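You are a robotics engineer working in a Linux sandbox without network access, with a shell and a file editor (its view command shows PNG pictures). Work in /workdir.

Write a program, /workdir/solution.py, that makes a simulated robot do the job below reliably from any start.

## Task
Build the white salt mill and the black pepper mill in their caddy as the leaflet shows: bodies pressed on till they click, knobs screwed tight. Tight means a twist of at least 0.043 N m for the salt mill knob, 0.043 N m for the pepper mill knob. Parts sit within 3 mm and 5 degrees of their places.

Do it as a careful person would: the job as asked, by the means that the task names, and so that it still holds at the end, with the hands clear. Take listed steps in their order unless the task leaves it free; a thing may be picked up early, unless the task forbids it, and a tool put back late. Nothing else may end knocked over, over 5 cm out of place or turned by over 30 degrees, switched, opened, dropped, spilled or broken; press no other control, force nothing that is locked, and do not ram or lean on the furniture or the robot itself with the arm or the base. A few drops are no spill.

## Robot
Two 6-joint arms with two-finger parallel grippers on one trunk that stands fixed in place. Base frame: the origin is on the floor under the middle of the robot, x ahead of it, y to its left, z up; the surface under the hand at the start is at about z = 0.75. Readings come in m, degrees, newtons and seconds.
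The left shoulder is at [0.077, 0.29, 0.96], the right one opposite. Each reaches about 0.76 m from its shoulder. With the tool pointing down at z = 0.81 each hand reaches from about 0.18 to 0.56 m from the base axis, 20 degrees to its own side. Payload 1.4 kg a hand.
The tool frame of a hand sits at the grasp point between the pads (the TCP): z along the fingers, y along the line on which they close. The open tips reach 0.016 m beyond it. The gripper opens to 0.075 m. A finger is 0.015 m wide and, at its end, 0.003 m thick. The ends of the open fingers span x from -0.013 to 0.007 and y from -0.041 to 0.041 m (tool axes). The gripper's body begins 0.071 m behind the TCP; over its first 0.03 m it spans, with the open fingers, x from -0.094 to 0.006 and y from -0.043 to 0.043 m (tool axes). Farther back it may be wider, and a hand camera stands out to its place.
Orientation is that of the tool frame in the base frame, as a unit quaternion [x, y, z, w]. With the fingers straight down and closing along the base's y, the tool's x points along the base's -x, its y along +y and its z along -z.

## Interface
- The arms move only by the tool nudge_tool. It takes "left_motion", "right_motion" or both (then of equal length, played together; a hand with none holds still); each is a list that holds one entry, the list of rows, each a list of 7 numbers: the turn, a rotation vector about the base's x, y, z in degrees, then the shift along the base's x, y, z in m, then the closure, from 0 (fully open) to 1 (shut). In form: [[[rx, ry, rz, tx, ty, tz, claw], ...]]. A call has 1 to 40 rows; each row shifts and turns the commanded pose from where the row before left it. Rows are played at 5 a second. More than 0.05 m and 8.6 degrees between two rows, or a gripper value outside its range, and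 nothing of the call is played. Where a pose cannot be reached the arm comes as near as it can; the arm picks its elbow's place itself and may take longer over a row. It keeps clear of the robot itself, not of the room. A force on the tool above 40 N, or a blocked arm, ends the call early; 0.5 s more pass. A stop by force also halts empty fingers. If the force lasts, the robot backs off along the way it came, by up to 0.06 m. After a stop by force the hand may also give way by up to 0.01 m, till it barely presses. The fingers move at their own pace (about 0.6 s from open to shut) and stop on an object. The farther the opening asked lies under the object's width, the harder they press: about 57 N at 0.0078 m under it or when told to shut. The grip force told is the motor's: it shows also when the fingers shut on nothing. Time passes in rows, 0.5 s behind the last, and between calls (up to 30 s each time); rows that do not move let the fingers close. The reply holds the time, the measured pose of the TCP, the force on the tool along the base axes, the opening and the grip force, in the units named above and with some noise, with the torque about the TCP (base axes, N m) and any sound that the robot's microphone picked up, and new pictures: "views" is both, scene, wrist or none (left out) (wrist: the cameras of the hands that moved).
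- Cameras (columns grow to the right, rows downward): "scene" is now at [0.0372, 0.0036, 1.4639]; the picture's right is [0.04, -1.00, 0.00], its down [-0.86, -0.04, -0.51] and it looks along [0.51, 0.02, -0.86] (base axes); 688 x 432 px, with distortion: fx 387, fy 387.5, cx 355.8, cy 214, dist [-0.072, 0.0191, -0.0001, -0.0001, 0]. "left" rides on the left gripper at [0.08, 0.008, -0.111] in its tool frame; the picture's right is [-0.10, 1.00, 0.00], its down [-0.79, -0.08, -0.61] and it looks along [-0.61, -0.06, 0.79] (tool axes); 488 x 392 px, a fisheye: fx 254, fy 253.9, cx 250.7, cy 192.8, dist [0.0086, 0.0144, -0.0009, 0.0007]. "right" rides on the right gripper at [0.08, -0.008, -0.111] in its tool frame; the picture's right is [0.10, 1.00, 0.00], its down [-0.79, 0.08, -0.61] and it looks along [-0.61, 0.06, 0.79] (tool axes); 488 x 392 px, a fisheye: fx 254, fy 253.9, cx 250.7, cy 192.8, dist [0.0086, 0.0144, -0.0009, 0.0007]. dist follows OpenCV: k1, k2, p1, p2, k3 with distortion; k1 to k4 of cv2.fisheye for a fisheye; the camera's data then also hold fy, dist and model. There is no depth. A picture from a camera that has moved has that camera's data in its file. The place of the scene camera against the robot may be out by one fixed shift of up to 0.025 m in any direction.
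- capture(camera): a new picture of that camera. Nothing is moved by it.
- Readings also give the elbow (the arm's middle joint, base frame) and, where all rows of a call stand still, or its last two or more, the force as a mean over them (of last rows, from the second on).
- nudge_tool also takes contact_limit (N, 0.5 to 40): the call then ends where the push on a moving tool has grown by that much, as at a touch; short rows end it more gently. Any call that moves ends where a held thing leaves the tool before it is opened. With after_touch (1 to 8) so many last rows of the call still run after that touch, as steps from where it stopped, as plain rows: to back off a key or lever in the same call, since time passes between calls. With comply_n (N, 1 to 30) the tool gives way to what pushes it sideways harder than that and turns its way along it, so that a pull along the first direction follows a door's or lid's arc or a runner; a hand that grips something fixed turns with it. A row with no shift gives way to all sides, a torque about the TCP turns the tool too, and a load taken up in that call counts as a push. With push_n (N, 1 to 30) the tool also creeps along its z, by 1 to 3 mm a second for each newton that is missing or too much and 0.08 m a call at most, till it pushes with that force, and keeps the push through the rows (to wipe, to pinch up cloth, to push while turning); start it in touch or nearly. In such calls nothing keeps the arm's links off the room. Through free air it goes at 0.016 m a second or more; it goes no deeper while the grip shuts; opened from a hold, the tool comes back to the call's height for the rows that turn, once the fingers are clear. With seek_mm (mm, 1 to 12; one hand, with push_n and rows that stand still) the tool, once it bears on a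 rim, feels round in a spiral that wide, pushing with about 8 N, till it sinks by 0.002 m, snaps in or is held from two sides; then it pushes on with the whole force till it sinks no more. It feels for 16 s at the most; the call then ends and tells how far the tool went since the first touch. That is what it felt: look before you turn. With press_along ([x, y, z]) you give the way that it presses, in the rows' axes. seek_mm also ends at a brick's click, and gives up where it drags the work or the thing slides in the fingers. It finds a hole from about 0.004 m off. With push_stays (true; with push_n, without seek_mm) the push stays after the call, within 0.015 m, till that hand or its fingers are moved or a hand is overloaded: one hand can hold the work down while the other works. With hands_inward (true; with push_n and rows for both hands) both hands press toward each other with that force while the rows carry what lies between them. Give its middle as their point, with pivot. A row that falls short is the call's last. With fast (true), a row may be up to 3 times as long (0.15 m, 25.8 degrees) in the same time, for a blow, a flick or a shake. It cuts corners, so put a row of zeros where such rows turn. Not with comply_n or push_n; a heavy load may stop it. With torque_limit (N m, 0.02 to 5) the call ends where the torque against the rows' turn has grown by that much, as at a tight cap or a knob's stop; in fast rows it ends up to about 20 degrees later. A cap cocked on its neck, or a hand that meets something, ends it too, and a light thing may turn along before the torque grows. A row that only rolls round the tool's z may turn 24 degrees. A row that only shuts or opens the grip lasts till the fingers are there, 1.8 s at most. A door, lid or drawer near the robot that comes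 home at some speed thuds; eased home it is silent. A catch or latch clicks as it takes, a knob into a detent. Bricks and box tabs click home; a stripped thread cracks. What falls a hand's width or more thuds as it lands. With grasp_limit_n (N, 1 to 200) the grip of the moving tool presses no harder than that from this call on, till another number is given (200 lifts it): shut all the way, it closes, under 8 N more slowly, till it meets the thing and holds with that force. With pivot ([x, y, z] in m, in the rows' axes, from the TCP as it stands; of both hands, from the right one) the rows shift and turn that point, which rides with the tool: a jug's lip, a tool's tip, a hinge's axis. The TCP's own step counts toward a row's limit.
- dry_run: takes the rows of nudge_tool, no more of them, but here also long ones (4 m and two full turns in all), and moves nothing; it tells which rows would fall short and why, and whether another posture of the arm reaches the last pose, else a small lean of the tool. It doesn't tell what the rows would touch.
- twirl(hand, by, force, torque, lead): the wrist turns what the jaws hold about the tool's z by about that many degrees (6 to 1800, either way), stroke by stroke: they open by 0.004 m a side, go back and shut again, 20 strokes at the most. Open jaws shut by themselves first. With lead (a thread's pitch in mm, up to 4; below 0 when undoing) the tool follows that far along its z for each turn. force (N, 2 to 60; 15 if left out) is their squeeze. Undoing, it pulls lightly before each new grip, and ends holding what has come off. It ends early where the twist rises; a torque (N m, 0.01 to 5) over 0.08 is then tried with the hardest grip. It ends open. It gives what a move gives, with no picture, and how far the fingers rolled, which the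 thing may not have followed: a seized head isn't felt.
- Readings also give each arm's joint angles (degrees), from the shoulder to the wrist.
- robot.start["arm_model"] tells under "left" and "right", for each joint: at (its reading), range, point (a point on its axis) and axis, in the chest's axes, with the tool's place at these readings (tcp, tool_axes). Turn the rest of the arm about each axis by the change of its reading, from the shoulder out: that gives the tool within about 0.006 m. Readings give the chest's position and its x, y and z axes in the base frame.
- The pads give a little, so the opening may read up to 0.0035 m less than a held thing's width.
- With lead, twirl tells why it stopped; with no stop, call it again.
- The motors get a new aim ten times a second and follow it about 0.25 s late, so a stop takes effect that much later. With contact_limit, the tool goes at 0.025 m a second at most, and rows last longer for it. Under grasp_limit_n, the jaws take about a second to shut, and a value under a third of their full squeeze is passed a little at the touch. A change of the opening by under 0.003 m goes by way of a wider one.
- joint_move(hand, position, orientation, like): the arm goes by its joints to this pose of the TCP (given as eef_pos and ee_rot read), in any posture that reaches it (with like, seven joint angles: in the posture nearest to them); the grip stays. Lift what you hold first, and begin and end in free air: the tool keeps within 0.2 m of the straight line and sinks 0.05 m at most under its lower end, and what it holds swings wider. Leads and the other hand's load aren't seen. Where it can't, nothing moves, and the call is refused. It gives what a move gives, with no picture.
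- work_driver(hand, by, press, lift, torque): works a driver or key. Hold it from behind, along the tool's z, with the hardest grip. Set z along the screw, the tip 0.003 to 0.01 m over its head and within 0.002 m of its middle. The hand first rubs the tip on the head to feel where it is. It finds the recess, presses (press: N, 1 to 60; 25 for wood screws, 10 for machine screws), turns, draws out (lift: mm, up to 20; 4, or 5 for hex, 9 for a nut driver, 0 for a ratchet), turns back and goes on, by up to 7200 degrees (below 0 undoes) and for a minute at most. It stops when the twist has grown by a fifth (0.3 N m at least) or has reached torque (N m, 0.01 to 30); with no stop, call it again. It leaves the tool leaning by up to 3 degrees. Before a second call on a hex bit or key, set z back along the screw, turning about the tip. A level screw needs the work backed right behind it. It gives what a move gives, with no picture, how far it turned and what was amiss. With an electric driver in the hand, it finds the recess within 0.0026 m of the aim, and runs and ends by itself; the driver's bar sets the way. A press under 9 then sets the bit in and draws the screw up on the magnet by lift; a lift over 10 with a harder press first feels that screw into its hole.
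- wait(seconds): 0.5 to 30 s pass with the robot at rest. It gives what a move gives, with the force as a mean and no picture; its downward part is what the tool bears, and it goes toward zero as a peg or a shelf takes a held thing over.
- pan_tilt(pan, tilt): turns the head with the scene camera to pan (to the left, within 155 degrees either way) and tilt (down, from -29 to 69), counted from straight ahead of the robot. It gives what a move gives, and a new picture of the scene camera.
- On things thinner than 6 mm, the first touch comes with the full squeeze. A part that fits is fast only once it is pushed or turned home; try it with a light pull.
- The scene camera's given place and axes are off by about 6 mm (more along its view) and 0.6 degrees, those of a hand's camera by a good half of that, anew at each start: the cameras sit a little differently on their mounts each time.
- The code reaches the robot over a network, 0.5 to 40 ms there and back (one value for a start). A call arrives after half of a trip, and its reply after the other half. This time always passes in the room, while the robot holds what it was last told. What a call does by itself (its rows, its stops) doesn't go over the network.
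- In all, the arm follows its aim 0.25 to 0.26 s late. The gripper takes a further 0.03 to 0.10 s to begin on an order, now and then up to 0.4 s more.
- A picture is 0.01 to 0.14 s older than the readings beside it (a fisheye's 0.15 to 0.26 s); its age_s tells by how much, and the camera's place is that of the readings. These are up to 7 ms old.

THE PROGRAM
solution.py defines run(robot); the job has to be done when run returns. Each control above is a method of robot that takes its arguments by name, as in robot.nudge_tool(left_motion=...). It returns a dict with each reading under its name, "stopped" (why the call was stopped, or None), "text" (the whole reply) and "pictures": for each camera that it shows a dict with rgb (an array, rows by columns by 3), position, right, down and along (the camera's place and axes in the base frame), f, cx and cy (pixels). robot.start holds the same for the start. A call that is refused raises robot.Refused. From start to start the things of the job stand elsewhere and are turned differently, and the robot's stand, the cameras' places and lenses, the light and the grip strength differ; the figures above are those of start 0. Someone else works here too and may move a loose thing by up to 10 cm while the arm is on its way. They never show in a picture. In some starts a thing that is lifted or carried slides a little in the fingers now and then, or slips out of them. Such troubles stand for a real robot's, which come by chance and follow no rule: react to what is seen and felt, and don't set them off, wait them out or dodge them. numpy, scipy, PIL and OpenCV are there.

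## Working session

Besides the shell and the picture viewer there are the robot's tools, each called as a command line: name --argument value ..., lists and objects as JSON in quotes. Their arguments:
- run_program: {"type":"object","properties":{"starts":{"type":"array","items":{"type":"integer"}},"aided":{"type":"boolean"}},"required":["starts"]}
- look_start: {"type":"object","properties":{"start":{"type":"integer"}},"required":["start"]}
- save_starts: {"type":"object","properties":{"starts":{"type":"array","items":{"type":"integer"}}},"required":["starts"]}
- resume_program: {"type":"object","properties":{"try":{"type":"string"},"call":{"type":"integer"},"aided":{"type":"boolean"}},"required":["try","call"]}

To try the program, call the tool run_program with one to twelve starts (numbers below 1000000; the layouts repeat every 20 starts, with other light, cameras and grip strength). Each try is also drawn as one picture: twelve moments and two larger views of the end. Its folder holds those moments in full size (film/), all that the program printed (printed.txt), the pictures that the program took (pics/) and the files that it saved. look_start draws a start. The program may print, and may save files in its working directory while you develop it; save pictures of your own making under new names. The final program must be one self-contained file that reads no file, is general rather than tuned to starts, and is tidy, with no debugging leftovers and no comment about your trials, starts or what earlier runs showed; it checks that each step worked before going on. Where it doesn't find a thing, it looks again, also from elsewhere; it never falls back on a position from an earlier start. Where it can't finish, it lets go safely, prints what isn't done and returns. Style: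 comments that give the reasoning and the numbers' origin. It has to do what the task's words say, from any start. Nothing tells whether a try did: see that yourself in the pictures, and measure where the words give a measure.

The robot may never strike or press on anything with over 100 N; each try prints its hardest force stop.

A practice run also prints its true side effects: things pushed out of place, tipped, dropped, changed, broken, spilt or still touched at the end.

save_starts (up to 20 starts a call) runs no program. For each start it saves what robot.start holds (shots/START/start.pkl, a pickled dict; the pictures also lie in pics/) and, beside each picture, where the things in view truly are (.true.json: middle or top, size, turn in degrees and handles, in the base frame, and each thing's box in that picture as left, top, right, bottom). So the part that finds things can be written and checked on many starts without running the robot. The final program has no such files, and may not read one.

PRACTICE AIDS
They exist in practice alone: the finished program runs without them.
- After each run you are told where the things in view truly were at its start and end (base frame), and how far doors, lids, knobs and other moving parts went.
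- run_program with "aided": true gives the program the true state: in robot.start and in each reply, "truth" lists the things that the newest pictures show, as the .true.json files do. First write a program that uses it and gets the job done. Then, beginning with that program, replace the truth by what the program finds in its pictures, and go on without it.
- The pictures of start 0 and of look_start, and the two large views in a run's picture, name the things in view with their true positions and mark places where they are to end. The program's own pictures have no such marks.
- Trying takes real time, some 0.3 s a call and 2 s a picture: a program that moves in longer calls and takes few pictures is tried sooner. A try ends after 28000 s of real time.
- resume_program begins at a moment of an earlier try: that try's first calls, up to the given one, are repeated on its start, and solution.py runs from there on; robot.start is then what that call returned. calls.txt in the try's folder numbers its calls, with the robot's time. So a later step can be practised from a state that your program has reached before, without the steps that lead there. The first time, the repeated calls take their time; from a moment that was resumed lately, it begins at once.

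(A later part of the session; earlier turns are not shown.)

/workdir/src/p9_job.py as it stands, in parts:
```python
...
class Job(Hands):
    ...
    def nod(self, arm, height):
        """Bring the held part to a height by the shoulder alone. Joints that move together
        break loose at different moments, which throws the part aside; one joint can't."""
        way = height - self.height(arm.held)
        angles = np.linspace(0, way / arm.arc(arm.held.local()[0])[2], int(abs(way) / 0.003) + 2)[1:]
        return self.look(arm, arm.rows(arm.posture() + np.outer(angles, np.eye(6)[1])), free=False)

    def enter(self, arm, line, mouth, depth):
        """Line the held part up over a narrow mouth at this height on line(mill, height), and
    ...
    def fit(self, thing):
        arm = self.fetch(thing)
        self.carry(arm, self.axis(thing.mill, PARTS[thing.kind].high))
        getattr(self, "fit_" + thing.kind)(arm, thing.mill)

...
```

View /workdir/tmp/a.png

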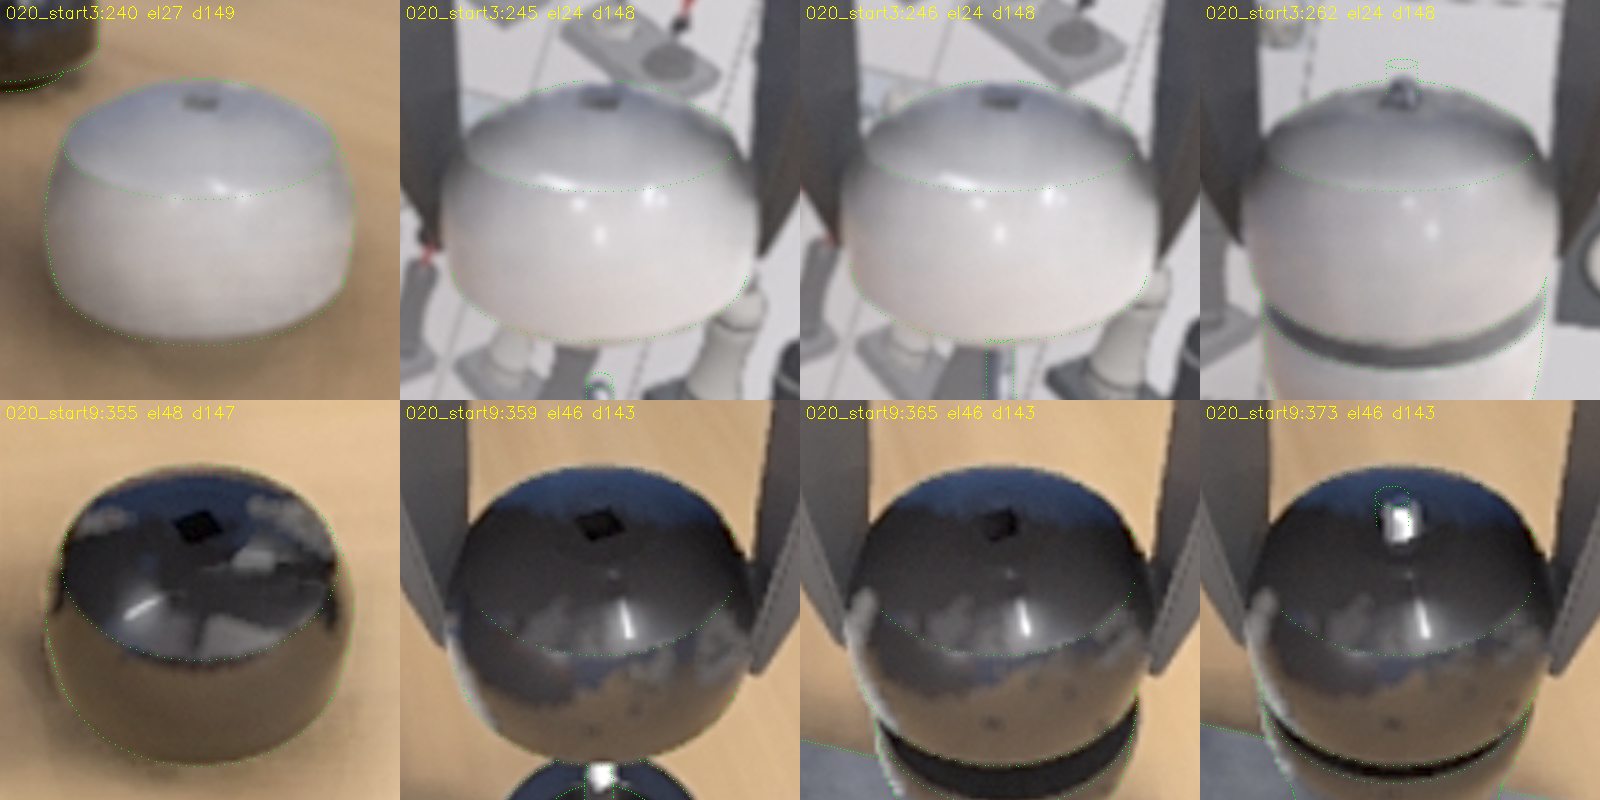

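```bash
cd /workdir; cat > dev/tries.py <<'E'
import sys,glob,re
from collections import defaultdict
D=defaultdict(list)
for f in sorted(glob.glob(f'/workdir/runs/{sys.argv[1]}*/log.txt')):
    st=f.split('start')[1].split('/')[0];kind=None;n=None;e=0
    def close(ok=True):
        global n
        if n is not None: D[kind,e].append('%s:%d%s'%(st,(n+1)//2,'' if ok else 'X'));n=None
    for l in open(f):
        if l.startswith('fit('): close();kind=l[4:].split(')')[0].split()[1];e=0
        elif l.startswith('enter('): close();n=0;e+=1
        elif l.startswith('nod(') and n is not None: n+=1
        elif l.startswith('SETBACK'): close("go in" not in l)
    close()
for k,v in D.items(): print(k,' '.join(v))
E
python3 dev/tries.py 020; f(){ sed -n "/^fit($2/,/SETBACK\|MARK/p" runs/020_start$1/log.txt | sed 's/  */ /g; s/\] \[[^]]*\] lag/] lag/; s/ cpu[0-9.]*//; s/| [a-z]* [a-z]* err/err/' | grep -v "^nod\|^rest\|^take" | cut -c1-150 | head -$3; }; f 7 "salt spring" 18; f 7 "salt body" 14;  f 9 "salt spring" 8
```

```text
('foot', 1) 0:1 0:2 1:1 1:1 10:9X 2:1 2:1 3:2 3:2 5:1 5:1 6:2 6:2 7:1 7:1 8:3 8:2 9:1 9:2
('shaft', 1) 0:1 0:2 1:1 1:1 2:1 2:4 3:1 3:1 5:1 5:2 6:2 6:1 7:1 7:1 8:1 8:1 9:1 9:1
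('ring', 1) 0:1 0:1 1:1 1:1 2:1 2:1 3:1 3:4 5:2 5:1 6:1 6:2 7:1 7:1 8:4 8:1 9:1 9:6
('spring', 1) 0:1 0:1 1:1 1:1 2:1 2:1 3:1 3:1 5:1 5:1 6:1 6:1 7:1 7:1 8:1 8:1 9:1 9:1
('body', 1) 0:1 0:1 1:1 1:1 2:1 2:1 3:1 3:1 5:1 5:1 6:1 6:9X 6:1 8:2 8:9X 8:1 9:1 9:9X 9:3
('head', 1) 0:1 0:1 0:2 1:9X 1:1 1:1 2:2 2:1 2:1 2:1 2:1 2:1 3:2 3:1 3:1 3:1 3:1 5:1 5:1 5:2 8:1 8:1 9:1 9:1 9:3 9:1 9:6 9:1
('head', 2) 0:1 0:6 1:1 1:3 2:1 2:9X 2:9X 2:9X 2:9X 2:9X 3:9X 3:9X 3:9X 3:9X 3:9X 5:9X 5:1 5:1 8:1 8:3 9:1 9:9X 9:9X 9:9X 9:9X 9:9X
('knob', 1) 0:1 0:9X 0:9X 1:1 1:1 5:1 5:1 8:1 8:1
fit(salt spring) [112 t271]
surround left salt spring lean -25 yaw 75 [112]
 look 114 l [ 0.8 -0.6 0.7] lag0.2 w35.0 ssp:81 err [-1.4 -0.2 0. ] tilt 0/0.0
 look 115 l [-0.3 -0.1 0. ] lag0.1 w35.0 ssp:78 err [-1.4 -0.2 0. ] tilt 0/0.0
 steer 3 [-0.2 0.6 0.5] [ 2.5 -0.5 -0.4]
 look 120 l [ 0.6 -0.4 -0.7] lag-0.0 w11.7 ssp:80 err [-0.4 0.2 -1. ] tilt 0/0.3 inhand [-1.6 -0.6 12.8]
carry(left) [120 t293]
 >> 121 stopped in row 9 (left hand): the held thing left the tool; the commanded pose is now the measured one ['heard: thud', 'stopped in row 9 (left
 look 121 l [-0.9 -0.8 0.1] lag-0.2 w1.1 err [ -56.6 -180.4 182. ] tilt 0/0.2 inhand [-246.8 -6.1 108.2]
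enter(left) [121 t296]
 look 122 l [0.4 0.1 0.4] lag0.8 w1.1 err [ -44.2 -184.5 164.2] tilt 0/1.3 inhand [-240.6 9.3 90.8]
 steer 4 [-0.8 0.4 3.2] [-0.2 -1.1 1.1]
 look 127 l [ 0.7 0.7 -0.4] lag0.9 w1.1 err [ -47. -181.8 146.2] tilt 0/0.4 inhand [-231.3 -2.4 77.4]
 look 129 l [-0. -0.1 1. ] lag1.8 w0.1 err [ -42.2 -188.9 135.7] tilt 0/2.9 inhand [-234.2 13.6 56.3]
 MOVED salt shaft 129 130 [472. 1. 832.] [467. 1. 832.] tilt 1 5
 look 131 l [ 0. 0.2 -0.7] lag1.3 w0.1 err [ -45.1 -183.3 85.5] tilt 0/0.7 inhand [-209.1 4.9 19.3]
 MOVED salt shaft 131 132 [467. 1. 832.] [461. 0. 832.] tilt 5 11
 look 133 l [ 0.2 0. -0.1] lag2.4 w0.1 err [ -47.2 -182.9 51.4] tilt 0/1.0 inhand [-196. 1.9 -13.1]
fit(salt body) [158 t379]
surround left salt body lean 25 yaw -15 [158]
 look 161 l [ 0.1 0.4 -0.5] lag2.5 w67.5 sbo:72 err [-0.8 -0.2 0. ] tilt 0/0.0
 look 163 l [-0.1 -0.1 -0.9] lag2.3 w67.5 sbo:70 err [-0.8 -0.2 0. ] tilt 0/0.0
 steer 3 [ 1.7 -0.6 3.5] [-0.3 1.4 -0.7]
 look 169 l [-0.5 1.1 -0.4] lag3.8 w46.0 sbo:68 err [-0. -0.9 -0.1] tilt 1/1.3 inhand [13.8 1.2 41.9]
carry(left) [169 t406]
SETBACK 169 no clear way for the left hand
fit(salt spring) [143 t321]
surround left salt spring lean -30 yaw -142 [143]
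 look 146 l [ 0.4 0.1 -1. ] lag1.5 w34.2 ssp:62 err [-0.1 0. 0. ] tilt 0/0.0
 look 147 l [-0.1 -1.1 -0.3] lag0.2 w34.2 ssp:64 err [-0.1 0. 0. ] tilt 0/0.0
 steer 3 [-1.3 0.4 -0. ] [-1.2 1.6 -0.4]
SETBACK 151 the fingers didn't close on the salt spring
fit(salt spring) [155 t357]
surround left salt spring lean -30 yaw -142 [155]
```

```bash
cd /workdir && ls -la . src dev runs | head -100 && wc -l src/* dev/*.py
```

```text
.:
total 144
drwxr-xr-x  9 agent agent  4096 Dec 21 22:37 .
drwxr-xr-x 22 root  root   4096 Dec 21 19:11 ..
-rwxr-xr-x  1 agent agent    83 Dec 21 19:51 build.sh
-rw-r--r--  1 agent agent  1103 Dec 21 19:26 cam.py
drwxr-xr-x  2 agent agent  4096 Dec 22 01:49 dev
-rw-r--r--  1 agent agent  1116 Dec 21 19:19 kin.py
-rw-r--r--  1 agent agent   163 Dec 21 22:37 mkblob.py
-rw-r--r--  1 agent agent  1089 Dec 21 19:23 mont.py
drwxr-xr-x  2 agent agent  4096 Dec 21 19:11 pics
drwxr-xr-x 39 agent agent  4096 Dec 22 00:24 runs
drwxr-xr-x 22 agent agent  4096 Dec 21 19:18 shots
-rw-r--r--  1 agent agent   773 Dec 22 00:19 show.py
-rw-r--r--  1 agent agent 79814 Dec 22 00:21 solution.py
drwxr-xr-x  2 agent agent  4096 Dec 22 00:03 src
drwxr-xr-x  3 agent agent  4096 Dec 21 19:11 start0
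drwxr-xr-x  2 agent agent  4096 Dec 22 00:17 tmp
-rw-r--r--  1 agent agent  1758 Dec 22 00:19 zoom.py

dev:
total 116
drwxr-xr-x 2 agent agent 4096 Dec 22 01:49 .
drwxr-xr-x 9 agent agent 4096 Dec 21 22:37 ..
-rw-r--r-- 1 agent agent 6202 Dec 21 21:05 ba.py
-rw-r--r-- 1 agent agent 3543 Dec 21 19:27 base0.py
-rw-r--r-- 1 agent agent 1828 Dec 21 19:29 exp1.py
-rw-r--r-- 1 agent agent 1692 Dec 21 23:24 exp10.py
-rw-r--r-- 1 agent agent 1761 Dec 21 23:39 exp11.py
-rw-r--r-- 1 agent agent 2774 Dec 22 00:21 exp12.py
-rw-r--r-- 1 agent agent 1705 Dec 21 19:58 exp2.py
-rw-r--r-- 1 agent agent 2383 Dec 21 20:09 exp3.py
-rw-r--r-- 1 agent agent 1731 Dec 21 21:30 exp4.py
-rw-r--r-- 1 agent agent 1885 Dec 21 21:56 exp5.py
-rw-r--r-- 1 agent agent 2407 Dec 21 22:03 exp6.py
-rw-r--r-- 1 agent agent 3008 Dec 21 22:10 exp7.py
-rw-r--r-- 1 agent agent  852 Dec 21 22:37 exp8.py
-rw-r--r-- 1 agent agent 1188 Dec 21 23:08 exp9.py
-rw-r--r-- 1 agent agent 6254 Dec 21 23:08 expbase.py
-rw-r--r-- 1 agent agent 3332 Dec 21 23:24 jobs.py
-rw-r--r-- 1 agent agent 5730 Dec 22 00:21 lab.py
-rw-r--r-- 1 agent agent 2332 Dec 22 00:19 lib.py
-rw-r--r-- 1 agent agent 2738 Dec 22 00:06 mock.py
-rw-r--r-- 1 agent agent 1805 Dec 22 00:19 replay.py
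-rw-r--r-- 1 agent agent 1514 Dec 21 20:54 replay3.py
-rw-r--r-- 1 agent agent  672 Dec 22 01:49 tries.py
-rw-r--r-- 1 agent agent 8073 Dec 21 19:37 vis0.py

runs:
total 156
drwxr-xr-x 39 agent agent 4096 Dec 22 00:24 .
drwxr-xr-x  9 agent agent 4096 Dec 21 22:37 ..
drwxr-xr-x  4 agent agent 4096 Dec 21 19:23 002_start3
drwxr-xr-x  4 agent agent 4096 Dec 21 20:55 003_start12
drwxr-xr-x  4 agent agent 4096 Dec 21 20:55 003_start3
drwxr-xr-x  4 agent agent 4096 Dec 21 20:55 003_start4
drwxr-xr-x  3 agent agent 4096 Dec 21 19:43 004_start4
drwxr-xr-x  4 agent agent 4096 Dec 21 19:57 005_start4
drwxr-xr-x  4 agent agent 4096 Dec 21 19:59 006_start4
drwxr-xr-x  4 agent agent 4096 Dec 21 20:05 007_start4
drwxr-xr-x  4 agent agent 4096 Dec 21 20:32 008_start0
drwxr-xr-x  4 agent agent 4096 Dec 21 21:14 009_start4
drwxr-xr-x  4 agent agent 4096 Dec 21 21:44 010_start4
drwxr-xr-x  4 agent agent 4096 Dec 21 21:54 011_start4
drwxr-xr-x  4 agent agent 4096 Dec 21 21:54 011_start7
drwxr-xr-x  4 agent agent 4096 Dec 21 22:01 012_start4
drwxr-xr-x  4 agent agent 4096 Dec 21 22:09 013_start4
drwxr-xr-x  4 agent agent 4096 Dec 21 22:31 014_start0
drwxr-xr-x  4 agent agent 4096 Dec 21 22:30 014_start4
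drwxr-xr-x  4 agent agent 4096 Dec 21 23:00 015_start4
drwxr-xr-x  4 agent agent 4096 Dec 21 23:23 016_start4
drwxr-xr-x  4 agent agent 4096 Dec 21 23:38 017_start4
drwxr-xr-x  4 agent agent 4096 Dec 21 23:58 018_start4
drwxr-xr-x  4 agent agent 4096 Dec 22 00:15 019_start0
drwxr-xr-x  4 agent agent 4096 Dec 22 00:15 019_start1
drwxr-xr-x  4 agent agent 4096 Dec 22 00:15 019_start2
drwxr-xr-x  4 agent agent 4096 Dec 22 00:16 019_start3
drwxr-xr-x  4 agent agent 4096 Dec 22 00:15 019_start5
drwxr-xr-x  4 agent agent 4096 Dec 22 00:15 019_start6
drwxr-xr-x  4 agent agent 4096 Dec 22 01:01 020_start0
drwxr-xr-x  4 agent agent 4096 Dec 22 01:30 020_start1
drwxr-xr-x  4 agent agent 4096 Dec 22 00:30 020_start10
drwxr-xr-x  4 agent agent 4096 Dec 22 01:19 020_start2
drwxr-xr-x  4 agent agent 4096 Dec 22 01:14 020_start3
drwxr-xr-x  4 agent agent 4096 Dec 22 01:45 020_start5
drwxr-xr-x  4 agent agent 4096 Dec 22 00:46 020_start6
drwxr-xr-x  4 agent agent 4096 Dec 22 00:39 020_start7
drwxr-xr-x  4 agent agent 4096 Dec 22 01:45 020_start8
drwxr-xr-x  4 agent agent 4096 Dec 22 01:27 020_start9

src:
total 96
drwxr-xr-x 2 agent agent  4096 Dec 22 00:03 .
drwxr-xr-x 9 agent agent  4096 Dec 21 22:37 ..
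-rw-r--r-- 1 agent agent  4275 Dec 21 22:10 p1_kin.py
-rw-r--r-- 1 agent agent  8565 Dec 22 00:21 p2_shapes.py
-rw-r--r-- 1 agent agent 14172 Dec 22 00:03 p3_view.py
-rw-r--r-- 1 agent agent 11507 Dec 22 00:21 p4_arm.py
-rw-r--r-- 1 agent agent  3306 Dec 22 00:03 p5_world.py
-rw-r--r-- 1 agent agent  9084 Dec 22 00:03 p6_plan.py
   121 src/p1_kin.py
   166 src/p2_shapes.py
   304 src/p3_view.py
   203 src/p4_arm.py
    77 src/p5_world.py
   183 src/p6_plan.py
   109 src/p7_hands.py
   334 src/p9_job.py
    75 dev/ba.py
    62 dev/base0.py
    37 dev/exp1.py
    25 dev/exp10.py
    25 dev/exp11.py
    39 dev/exp12.py
    27 dev/exp2.py
    26 dev/exp3.py
    30 dev/exp4.py
    35 dev/exp5.py
    38 dev/exp6.py
    50 dev/exp7.py
    16 dev/exp8.py
    22 dev/exp9.py
    89 dev/expbase.py
    50 dev/jobs.py
    80 dev/lab.py
    42 dev/lib.py
    41 dev/mock.py
    30 dev/replay.py
    27 dev/replay3.py
    15 dev/tries.py
   133 dev/vis0.py
  2511 total
```

```bash
cd /workdir && cat src/p1_kin.py src/p2_shapes.py
```

```text
from collections import namedtuple
from functools import lru_cache
from itertools import product

import cv2
import numpy as np
from scipy.interpolate import PchipInterpolator
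from scipy.spatial.transform import Rotation

MM, DEG = 0.001, np.pi / 180
UP = np.array([0.0, 0.0, 1.0])
TABLE = 0.75
SIDE = {"left": 1.0, "right": -1.0}


# ---------------------------------------------------------------- geometry

def unit(v):
    return v / np.maximum(np.linalg.norm(v, axis=-1, keepdims=True), 1e-12)


def skew(v):
    return np.array([[0, -v[2], v[1]], [v[2], 0, -v[0]], [-v[1], v[0], 0]])


def turn(vector):
    """Rotation matrix of a rotation vector."""
    return cv2.Rodrigues(np.array(vector, float))[0]


def turn_vector(R):
    return Rotation.from_matrix(R).as_rotvec()


def turn_onto(a, b):
    """The least rotation that lays the unit vector a on b."""
    axis = np.cross(a, b)
    return turn(unit(axis) * np.arctan2(np.linalg.norm(axis), a @ b))


def rx(a):
    return turn([a, 0, 0])


def ry(a):
    return turn([0, a, 0])


def rz(a):
    return turn([0, 0, a])


def wrap(angle, period=2 * np.pi):
    return (angle + period / 2) % period - period / 2


# ---------------------------------------------------------------- the arm's chain

# Link lengths and joint ranges are those of robot.start["arm_model"]. Joint vectors here hold
# the six moving joints: swing, shoulder, elbow, wrist pitch, wrist yaw and roll.
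UPPER_ARM, FOREARM, WRIST, HAND, CRANK = 0.264, (0.245, 0.06), 0.074, 0.1663, 0.044
LOWEST = np.array([-148, -88, -88, -178, -88, -118]) * DEG
HIGHEST = np.array([148, 118, 85, -2, 88, 118]) * DEG
DOWN = np.diag([-1.0, 1.0, -1.0])


def shoulder(side):
    return np.array([0.06, 0.3 * side, 0.96])


def attitude(heading, lean):
    """Tool axes with the fingers down, their tips swung toward the heading by lean."""
    return rz(heading) @ ry(-lean) @ DOWN


def forward(side, q):
    """TCP, tool axes, and a point on and the direction of each joint's axis."""
    swing = rz(q[0])
    upper, fore, wrist = (swing @ ry(a) for a in np.cumsum(q[1:4]))
    hand = wrist @ rx(q[4])
    links = [shoulder(side), swing[:, 0] * 0.02, upper[:, 2] * UPPER_ARM,
             fore @ [FOREARM[0], 0, FOREARM[1]], -wrist[:, 2] * WRIST, np.zeros(3)]
    points = np.cumsum(links, axis=0)
    axes = np.array([UP, swing[:, 1], swing[:, 1], swing[:, 1], wrist[:, 0], hand[:, 2]])
    R = hand @ rz(q[5]) @ DOWN
    return points[5] + R @ [CRANK, 0, HAND], R, points, axes


def inverse(side, p, R):
    """Joint angles (elbow up) for a pose, or for arrays of poses; NaN beyond reach."""
    w = p - CRANK * R[..., 0] - HAND * R[..., 2] - shoulder(side)
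    swing = np.arctan2(w[..., 1], w[..., 0])
    c, s = np.cos(swing)[..., None], np.sin(swing)[..., None]
    M = R @ DOWN
    ahead, across = c * M[..., 0, :] + s * M[..., 1, :], c * M[..., 1, :] - s * M[..., 0, :]
    pitch = np.arctan2(ahead[..., 2], M[..., 2, 2])
    u = np.hypot(w[..., 0], w[..., 1]) - 0.02 + WRIST * np.sin(pitch)
    v = w[..., 2] + WRIST * np.cos(pitch)
    fore = np.hypot(*FOREARM)
    c = (u * u + v * v - UPPER_ARM ** 2 - fore ** 2) / (2 * UPPER_ARM * fore)
    bend = np.arccos(np.where(np.abs(c) < 1, c, np.nan))
    lift = np.arctan2(u, v) - np.arctan2(fore * np.sin(bend), UPPER_ARM + fore * c)
    elbow = bend - np.arctan2(*FOREARM)
    return np.stack([swing, lift, elbow, pitch - lift - elbow, -np.arcsin(np.clip(across[..., 2], -1, 1)),
                     np.arctan2(across[..., 0], across[..., 1])], axis=-1)


def leeway(q):
    """How far the joints are from their stops; a nearly straight elbow counts as a stop."""
    room = np.minimum(q - np.maximum(LOWEST, [-9, -9, -64 * DEG, -9, -9, -9]), HIGHEST - q).min(axis=-1)
    return np.nan_to_num(room, nan=-1.0)


def weight_torques(p, R, points, axes):
    """Torque of gravity on each joint (N m), with rough link masses: only its trend matters."""
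    middles = np.array([*((points[1:4] + points[2:5]) / 2), points[4] + R @ [0, 0, 0.03],
                        points[4] + R @ [0.01, 0, 0.08]])
    pull = -9.81 * np.array([1.4, 1.0, 0.45, 0.35, 0.7])[:, None] * UP
    moments = np.einsum("jkx,jx->jk", np.cross(middles - points[:, None], pull), axes)
    return np.triu(moments, -1).sum(axis=1)


# ---------------------------------------------------------------- shapes

ANGLES = np.linspace(0, 2 * np.pi, 128, endpoint=False)
OUTWARD = np.c_[np.cos(ANGLES), np.sin(ANGLES), 0 * ANGLES]
ROUND = np.cross(UP, OUTWARD)


def circle(radius, z, centre=(0, 0), hole=False):
    """Rows of edge points: place, direction along the edge, direction out of the material."""
    return np.c_[OUTWARD * radius + [*centre, z], ROUND, -OUTWARD if hole else OUTWARD]


def line(a, b, out):
    n = max(2, int(np.linalg.norm(b - a) / MM))
    return np.c_[a + (b - a) * ((np.arange(n) + 0.5) / n)[:, None], np.tile(np.r_[unit(b - a), out], (n, 1))]


class Turned:
    """A turned part, from (radius, height) points in mm: smooth walls, sharp rims and its bore."""

    def __init__(self, walls, rims=(), holes=(), bore=((0, 0),)):
        self.walls = []
        for wall in walls:
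            wall = np.array(wall) * MM
            along = np.r_[0, np.cumsum(np.linalg.norm(np.diff(wall, axis=0), axis=1))]
            curve = PchipInterpolator(along, wall)
            s = np.linspace(0, along[-1], max(3, int(along[-1] / (0.7 * MM))))
            self.walls.append(np.c_[curve(s), unit(curve(s, 1))[:, ::-1] * [1, -1]])
        self.profile, self.bore = np.vstack(self.walls)[:, :2], np.array(bore) * MM
        self.radius, self.height = self.profile.max(axis=0)
        self.rims = [circle(r * MM, z * MM) for r, z in rims] + [circle(r * MM, z * MM, hole=True) for r, z in holes]

    def radius_at(self, z):
        return np.interp(z, self.profile[:, 1], self.profile[:, 0])

    def inside(self, X, skin=0.2 * MM):
        r, z = np.hypot(X[..., 0], X[..., 1]), X[..., 2]
        bore = np.interp(z, self.bore[:, 1], self.bore[:, 0])
        return (z > skin) & (z < self.height - skin) & (r < self.radius_at(z) - skin) & (r > bore + skin)

    def cloud(self):
        """Points on the surface, for keeping it clear of other things."""
        z = np.linspace(0, self.height, int(self.height / 0.012) + 2)
        return (OUTWARD[::10, None] * self.radius_at(z)[:, None] + UP * z[:, None]).reshape(-1, 3)

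    def edges(self, eye):
        """The rims, and the points where the line of sight from eye grazes a wall."""
        rows = list(self.rims)
        far, bearing = np.hypot(eye[0], eye[1]) + 1e-9, np.arctan2(eye[1], eye[0])
        for wall in self.walls:
            graze = wall[:, 0] - wall[:, 3] * (eye[2] - wall[:, 1]) / np.maximum(wall[:, 2], 1e-3)
            seen = np.abs(graze) < far
            spread = np.arccos(graze[seen] / far)
            gap = far * np.cos(ANGLES - bearing)[:, None] - graze
            j, i = np.nonzero(gap[:, :-1] * gap[:, 1:] < 0)
            share = (gap[j, i] / (gap[j, i] - gap[j, i + 1]))[:, None]
            w = np.vstack([wall[seen], wall[seen], wall[i] * (1 - share) + wall[i + 1] * share])
            a = np.r_[bearing + spread, bearing - spread, ANGLES[j]]
            out = np.c_[np.cos(a), np.sin(a), 0 * a]
            X, normal = out * w[:, :1] + UP * w[:, 1:2], out * w[:, 2:3] + UP * w[:, 3:4]
            rows.append(np.c_[X, unit(np.cross(normal, eye - X)), normal])
        return np.vstack(rows)


class Slab:
    """A block with round wells that stands on low pads, in mm."""

    def __init__(self, size, pads=0, wells=(), well_radius=0, well_depth=0):
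        self.half, self.height = np.array(size[:2]) * MM / 2, size[2] * MM
        self.radius = np.hypot(*self.half)
        self.wells = np.reshape(wells, (-1, 2)) * MM
        self.well_radius, self.floor = well_radius * MM, self.height - well_depth * MM
        corners = [np.r_[self.half * k, 0] for k in ((1, 1), (-1, 1), (-1, -1), (1, -1))]
        low, top, rows = UP * pads * MM, UP * self.height, []
        for a, b in zip(corners, corners[1:] + corners[:1]):
            rows += [line(a + low, b + low, unit(a + b)), line(a + top, b + top, unit(a + b)), line(a + low, a + top, unit(a))]
        self.rows = np.vstack(rows + [circle(self.well_radius, self.height, w, hole=True) for w in self.wells])

    def inside(self, X, skin=0.2 * MM):
        solid = (np.abs(X[..., :2]) < self.half - skin).all(-1) & (X[..., 2] > skin) & (X[..., 2] < self.height - skin)
        for well in self.wells:
            solid &= (np.linalg.norm(X[..., :2] - well, axis=-1) > self.well_radius + skin) | (X[..., 2] < self.floor)
        return solid

    def edges(self, eye):
        return self.rows


SHAPES = {
    "foot": Turned([[(26, 1), (26, 12)], [(18.6, 12), (18.7, 17), (18, 19)]],
                   [(26, 1), (26, 12), (18, 19), (8, 14)], [(14.8, 19), (4.5, 14)], [(0, 13.3), (14.8, 13.4)]),
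    "ring": Turned([[(13.9, 0), (13.9, 4)], [(18.5, 4), (18.5, 14)]],
                   [(13.9, 0), (18.5, 4), (18.5, 14)], [(11.5, 14)], [(11.5, 0)]),
    "knob": Turned([[(9.4, 0), (9.8, 4), (9.8, 10), (9.1, 14), (8.2, 15.6)], [(8.2, 15.6), (1, 17)]],
                   [(9.4, 0), (8.2, 15.6)]),
    "spring": Turned([[(6.2, 0), (6.2, 16)]], [(6.2, 0.2), (6.2, 15.8)]),
    "head": Turned([[(13.6, 0), (13.6, 6)], [(23.3, 6), (23.8, 9), (24, 15), (22.8, 22), (20.4, 27.4)],
                    [(20.4, 27.4), (14, 31.5), (8, 34)]], [(13.6, 0), (23.3, 6), (20.4, 27.4)]),
    "body": Turned([[(26, 0), (26, 10), (25, 18), (22.5, 27), (20.7, 36), (20, 50), (20.8, 63), (22.8, 76), (23, 88)]],
                   [(26, 0), (23, 88)], [(14.5, 88)], [(14.5, 0)]),
    "shaft": Turned([[(3.4, 0), (3.4, 10)], [(11, 10.3), (6.5, 24)], [(2.8, 24), (2.8, 122)], [(2.3, 122), (2.3, 134)]],
                    [(11, 10.3), (6.5, 24), (2.3, 134)]),
    "caddy": Slab((168, 83.6, 17.8), 1.8, [(-43, 4), (43, 4)], 27.7, 7.4),
    "holder": Slab((110, 48, 11.1)),
}

# For each part, in the leaflet's order, in mm: the height of its lower end over the foot's when
# it is home, and when it is first lined up (all from the ring on pass the shaft's tip); the
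# height of the fingertips on it; and its width there. Then the grip's force in N.
Part = namedtuple("Part", "seat high grip width force")
PARTS = {kind: Part(*np.array(sizes[:4]) * MM, sizes[4]) for kind, sizes in {
    "foot": (0, 35, 6.5, 52, 30), "shaft": (4.6, 45, 58, 5, 60), "ring": (15.5, 152, 6.5, 37, 30),
    "spring": (28.6, 154, 5, 12.5, 15), "body": (12, 152, 66, 46, 50), "head": (94.3, 158, 8.5, 48, 40),
    "knob": (128.5, 158, 4.5, 19.5, 25)}.items()}
TIP = PARTS["shaft"].seat + SHAPES["shaft"].height

# A finger's outline as its own camera sees it, from the back edge round the tip to the outer
# edge: tool x, distance outward from the pad, tool z, in mm.
FINGER = np.array([(-32.3, 0, -21.6), (-6.5, 0, 14.1), (5.5, 0, 14.7), (6.8, 2.2, 13.6), (7.5, 6.6, -14.3),
                   (9.6, 20.6, -53.8)]) * MM
FINGER_ROOT = np.array([(-60, 0, -62), (10, 0, -66), (10, 23, -64), (10, 23, -72), (-60, 23, -72)]) * MM


def finger_points(outline, opening, side):
    return (outline + [0, opening / 2, 0]) * [1, side, 1]


class Fingers:
    """The edges of both fingers in the tool frame."""

    def __init__(self, opening):
        rows = []
        for side in (-1, 1):
            corners = finger_points(FINGER, opening, side)
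            rows += [line(a, b, unit(a + b - 2 * corners.mean(axis=0))) for a, b in zip(corners, corners[1:])]
        self.rows = np.vstack(rows)

    def edges(self, eye):
        return self.rows


def box(x0, x1, y0, y1, z0, z1, gap):
    """Points about gap apart on the faces of a box given in mm."""
    X = np.stack(np.meshgrid(*(np.linspace(a, b, int((b - a) / gap) + 2)
                               for a, b in ((x0, x1), (y0, y1), (z0, z1)))), axis=-1).reshape(-1, 3)
    return X[((X == X.min(axis=0)) | (X == X.max(axis=0))).any(axis=1)] * MM


def hand_pieces(opening):
    """The hand as convex sets of points in the tool frame: fingers, body, motor and camera."""
    slices = [box(np.interp(-z, (-15, 74), (-7, -70)), 8, 0, np.interp(-z, (-15, 14, 54, 74), (3, 7, 21, 23)), z, z, 11)
              for z in (15, 9, 2, -6, -14, -24, -34, -44, -54, -64, -74)]
    fingers = [finger_points(np.vstack(pair), opening, side) for pair in zip(slices, slices[1:]) for side in (-1, 1)]
    return fingers + [box(-94, 8, -43, 43, -101, -71, 13), box(-74, -14, -30, 30, -205, -110, 22),
                      box(66, 96, -22, 22, -135, -102, 16), box(10, 66, -8, 8, -150, -120, 20)]


@lru_cache(64)
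def hand_cloud(opening):
    return np.unique(np.vstack(hand_pieces(opening)), axis=0)


def placed(cloud, p, R):
    """A cloud at one pose or at each of an array of poses."""
    return cloud @ np.swapaxes(R, -1, -2) + p[..., None, :]
```

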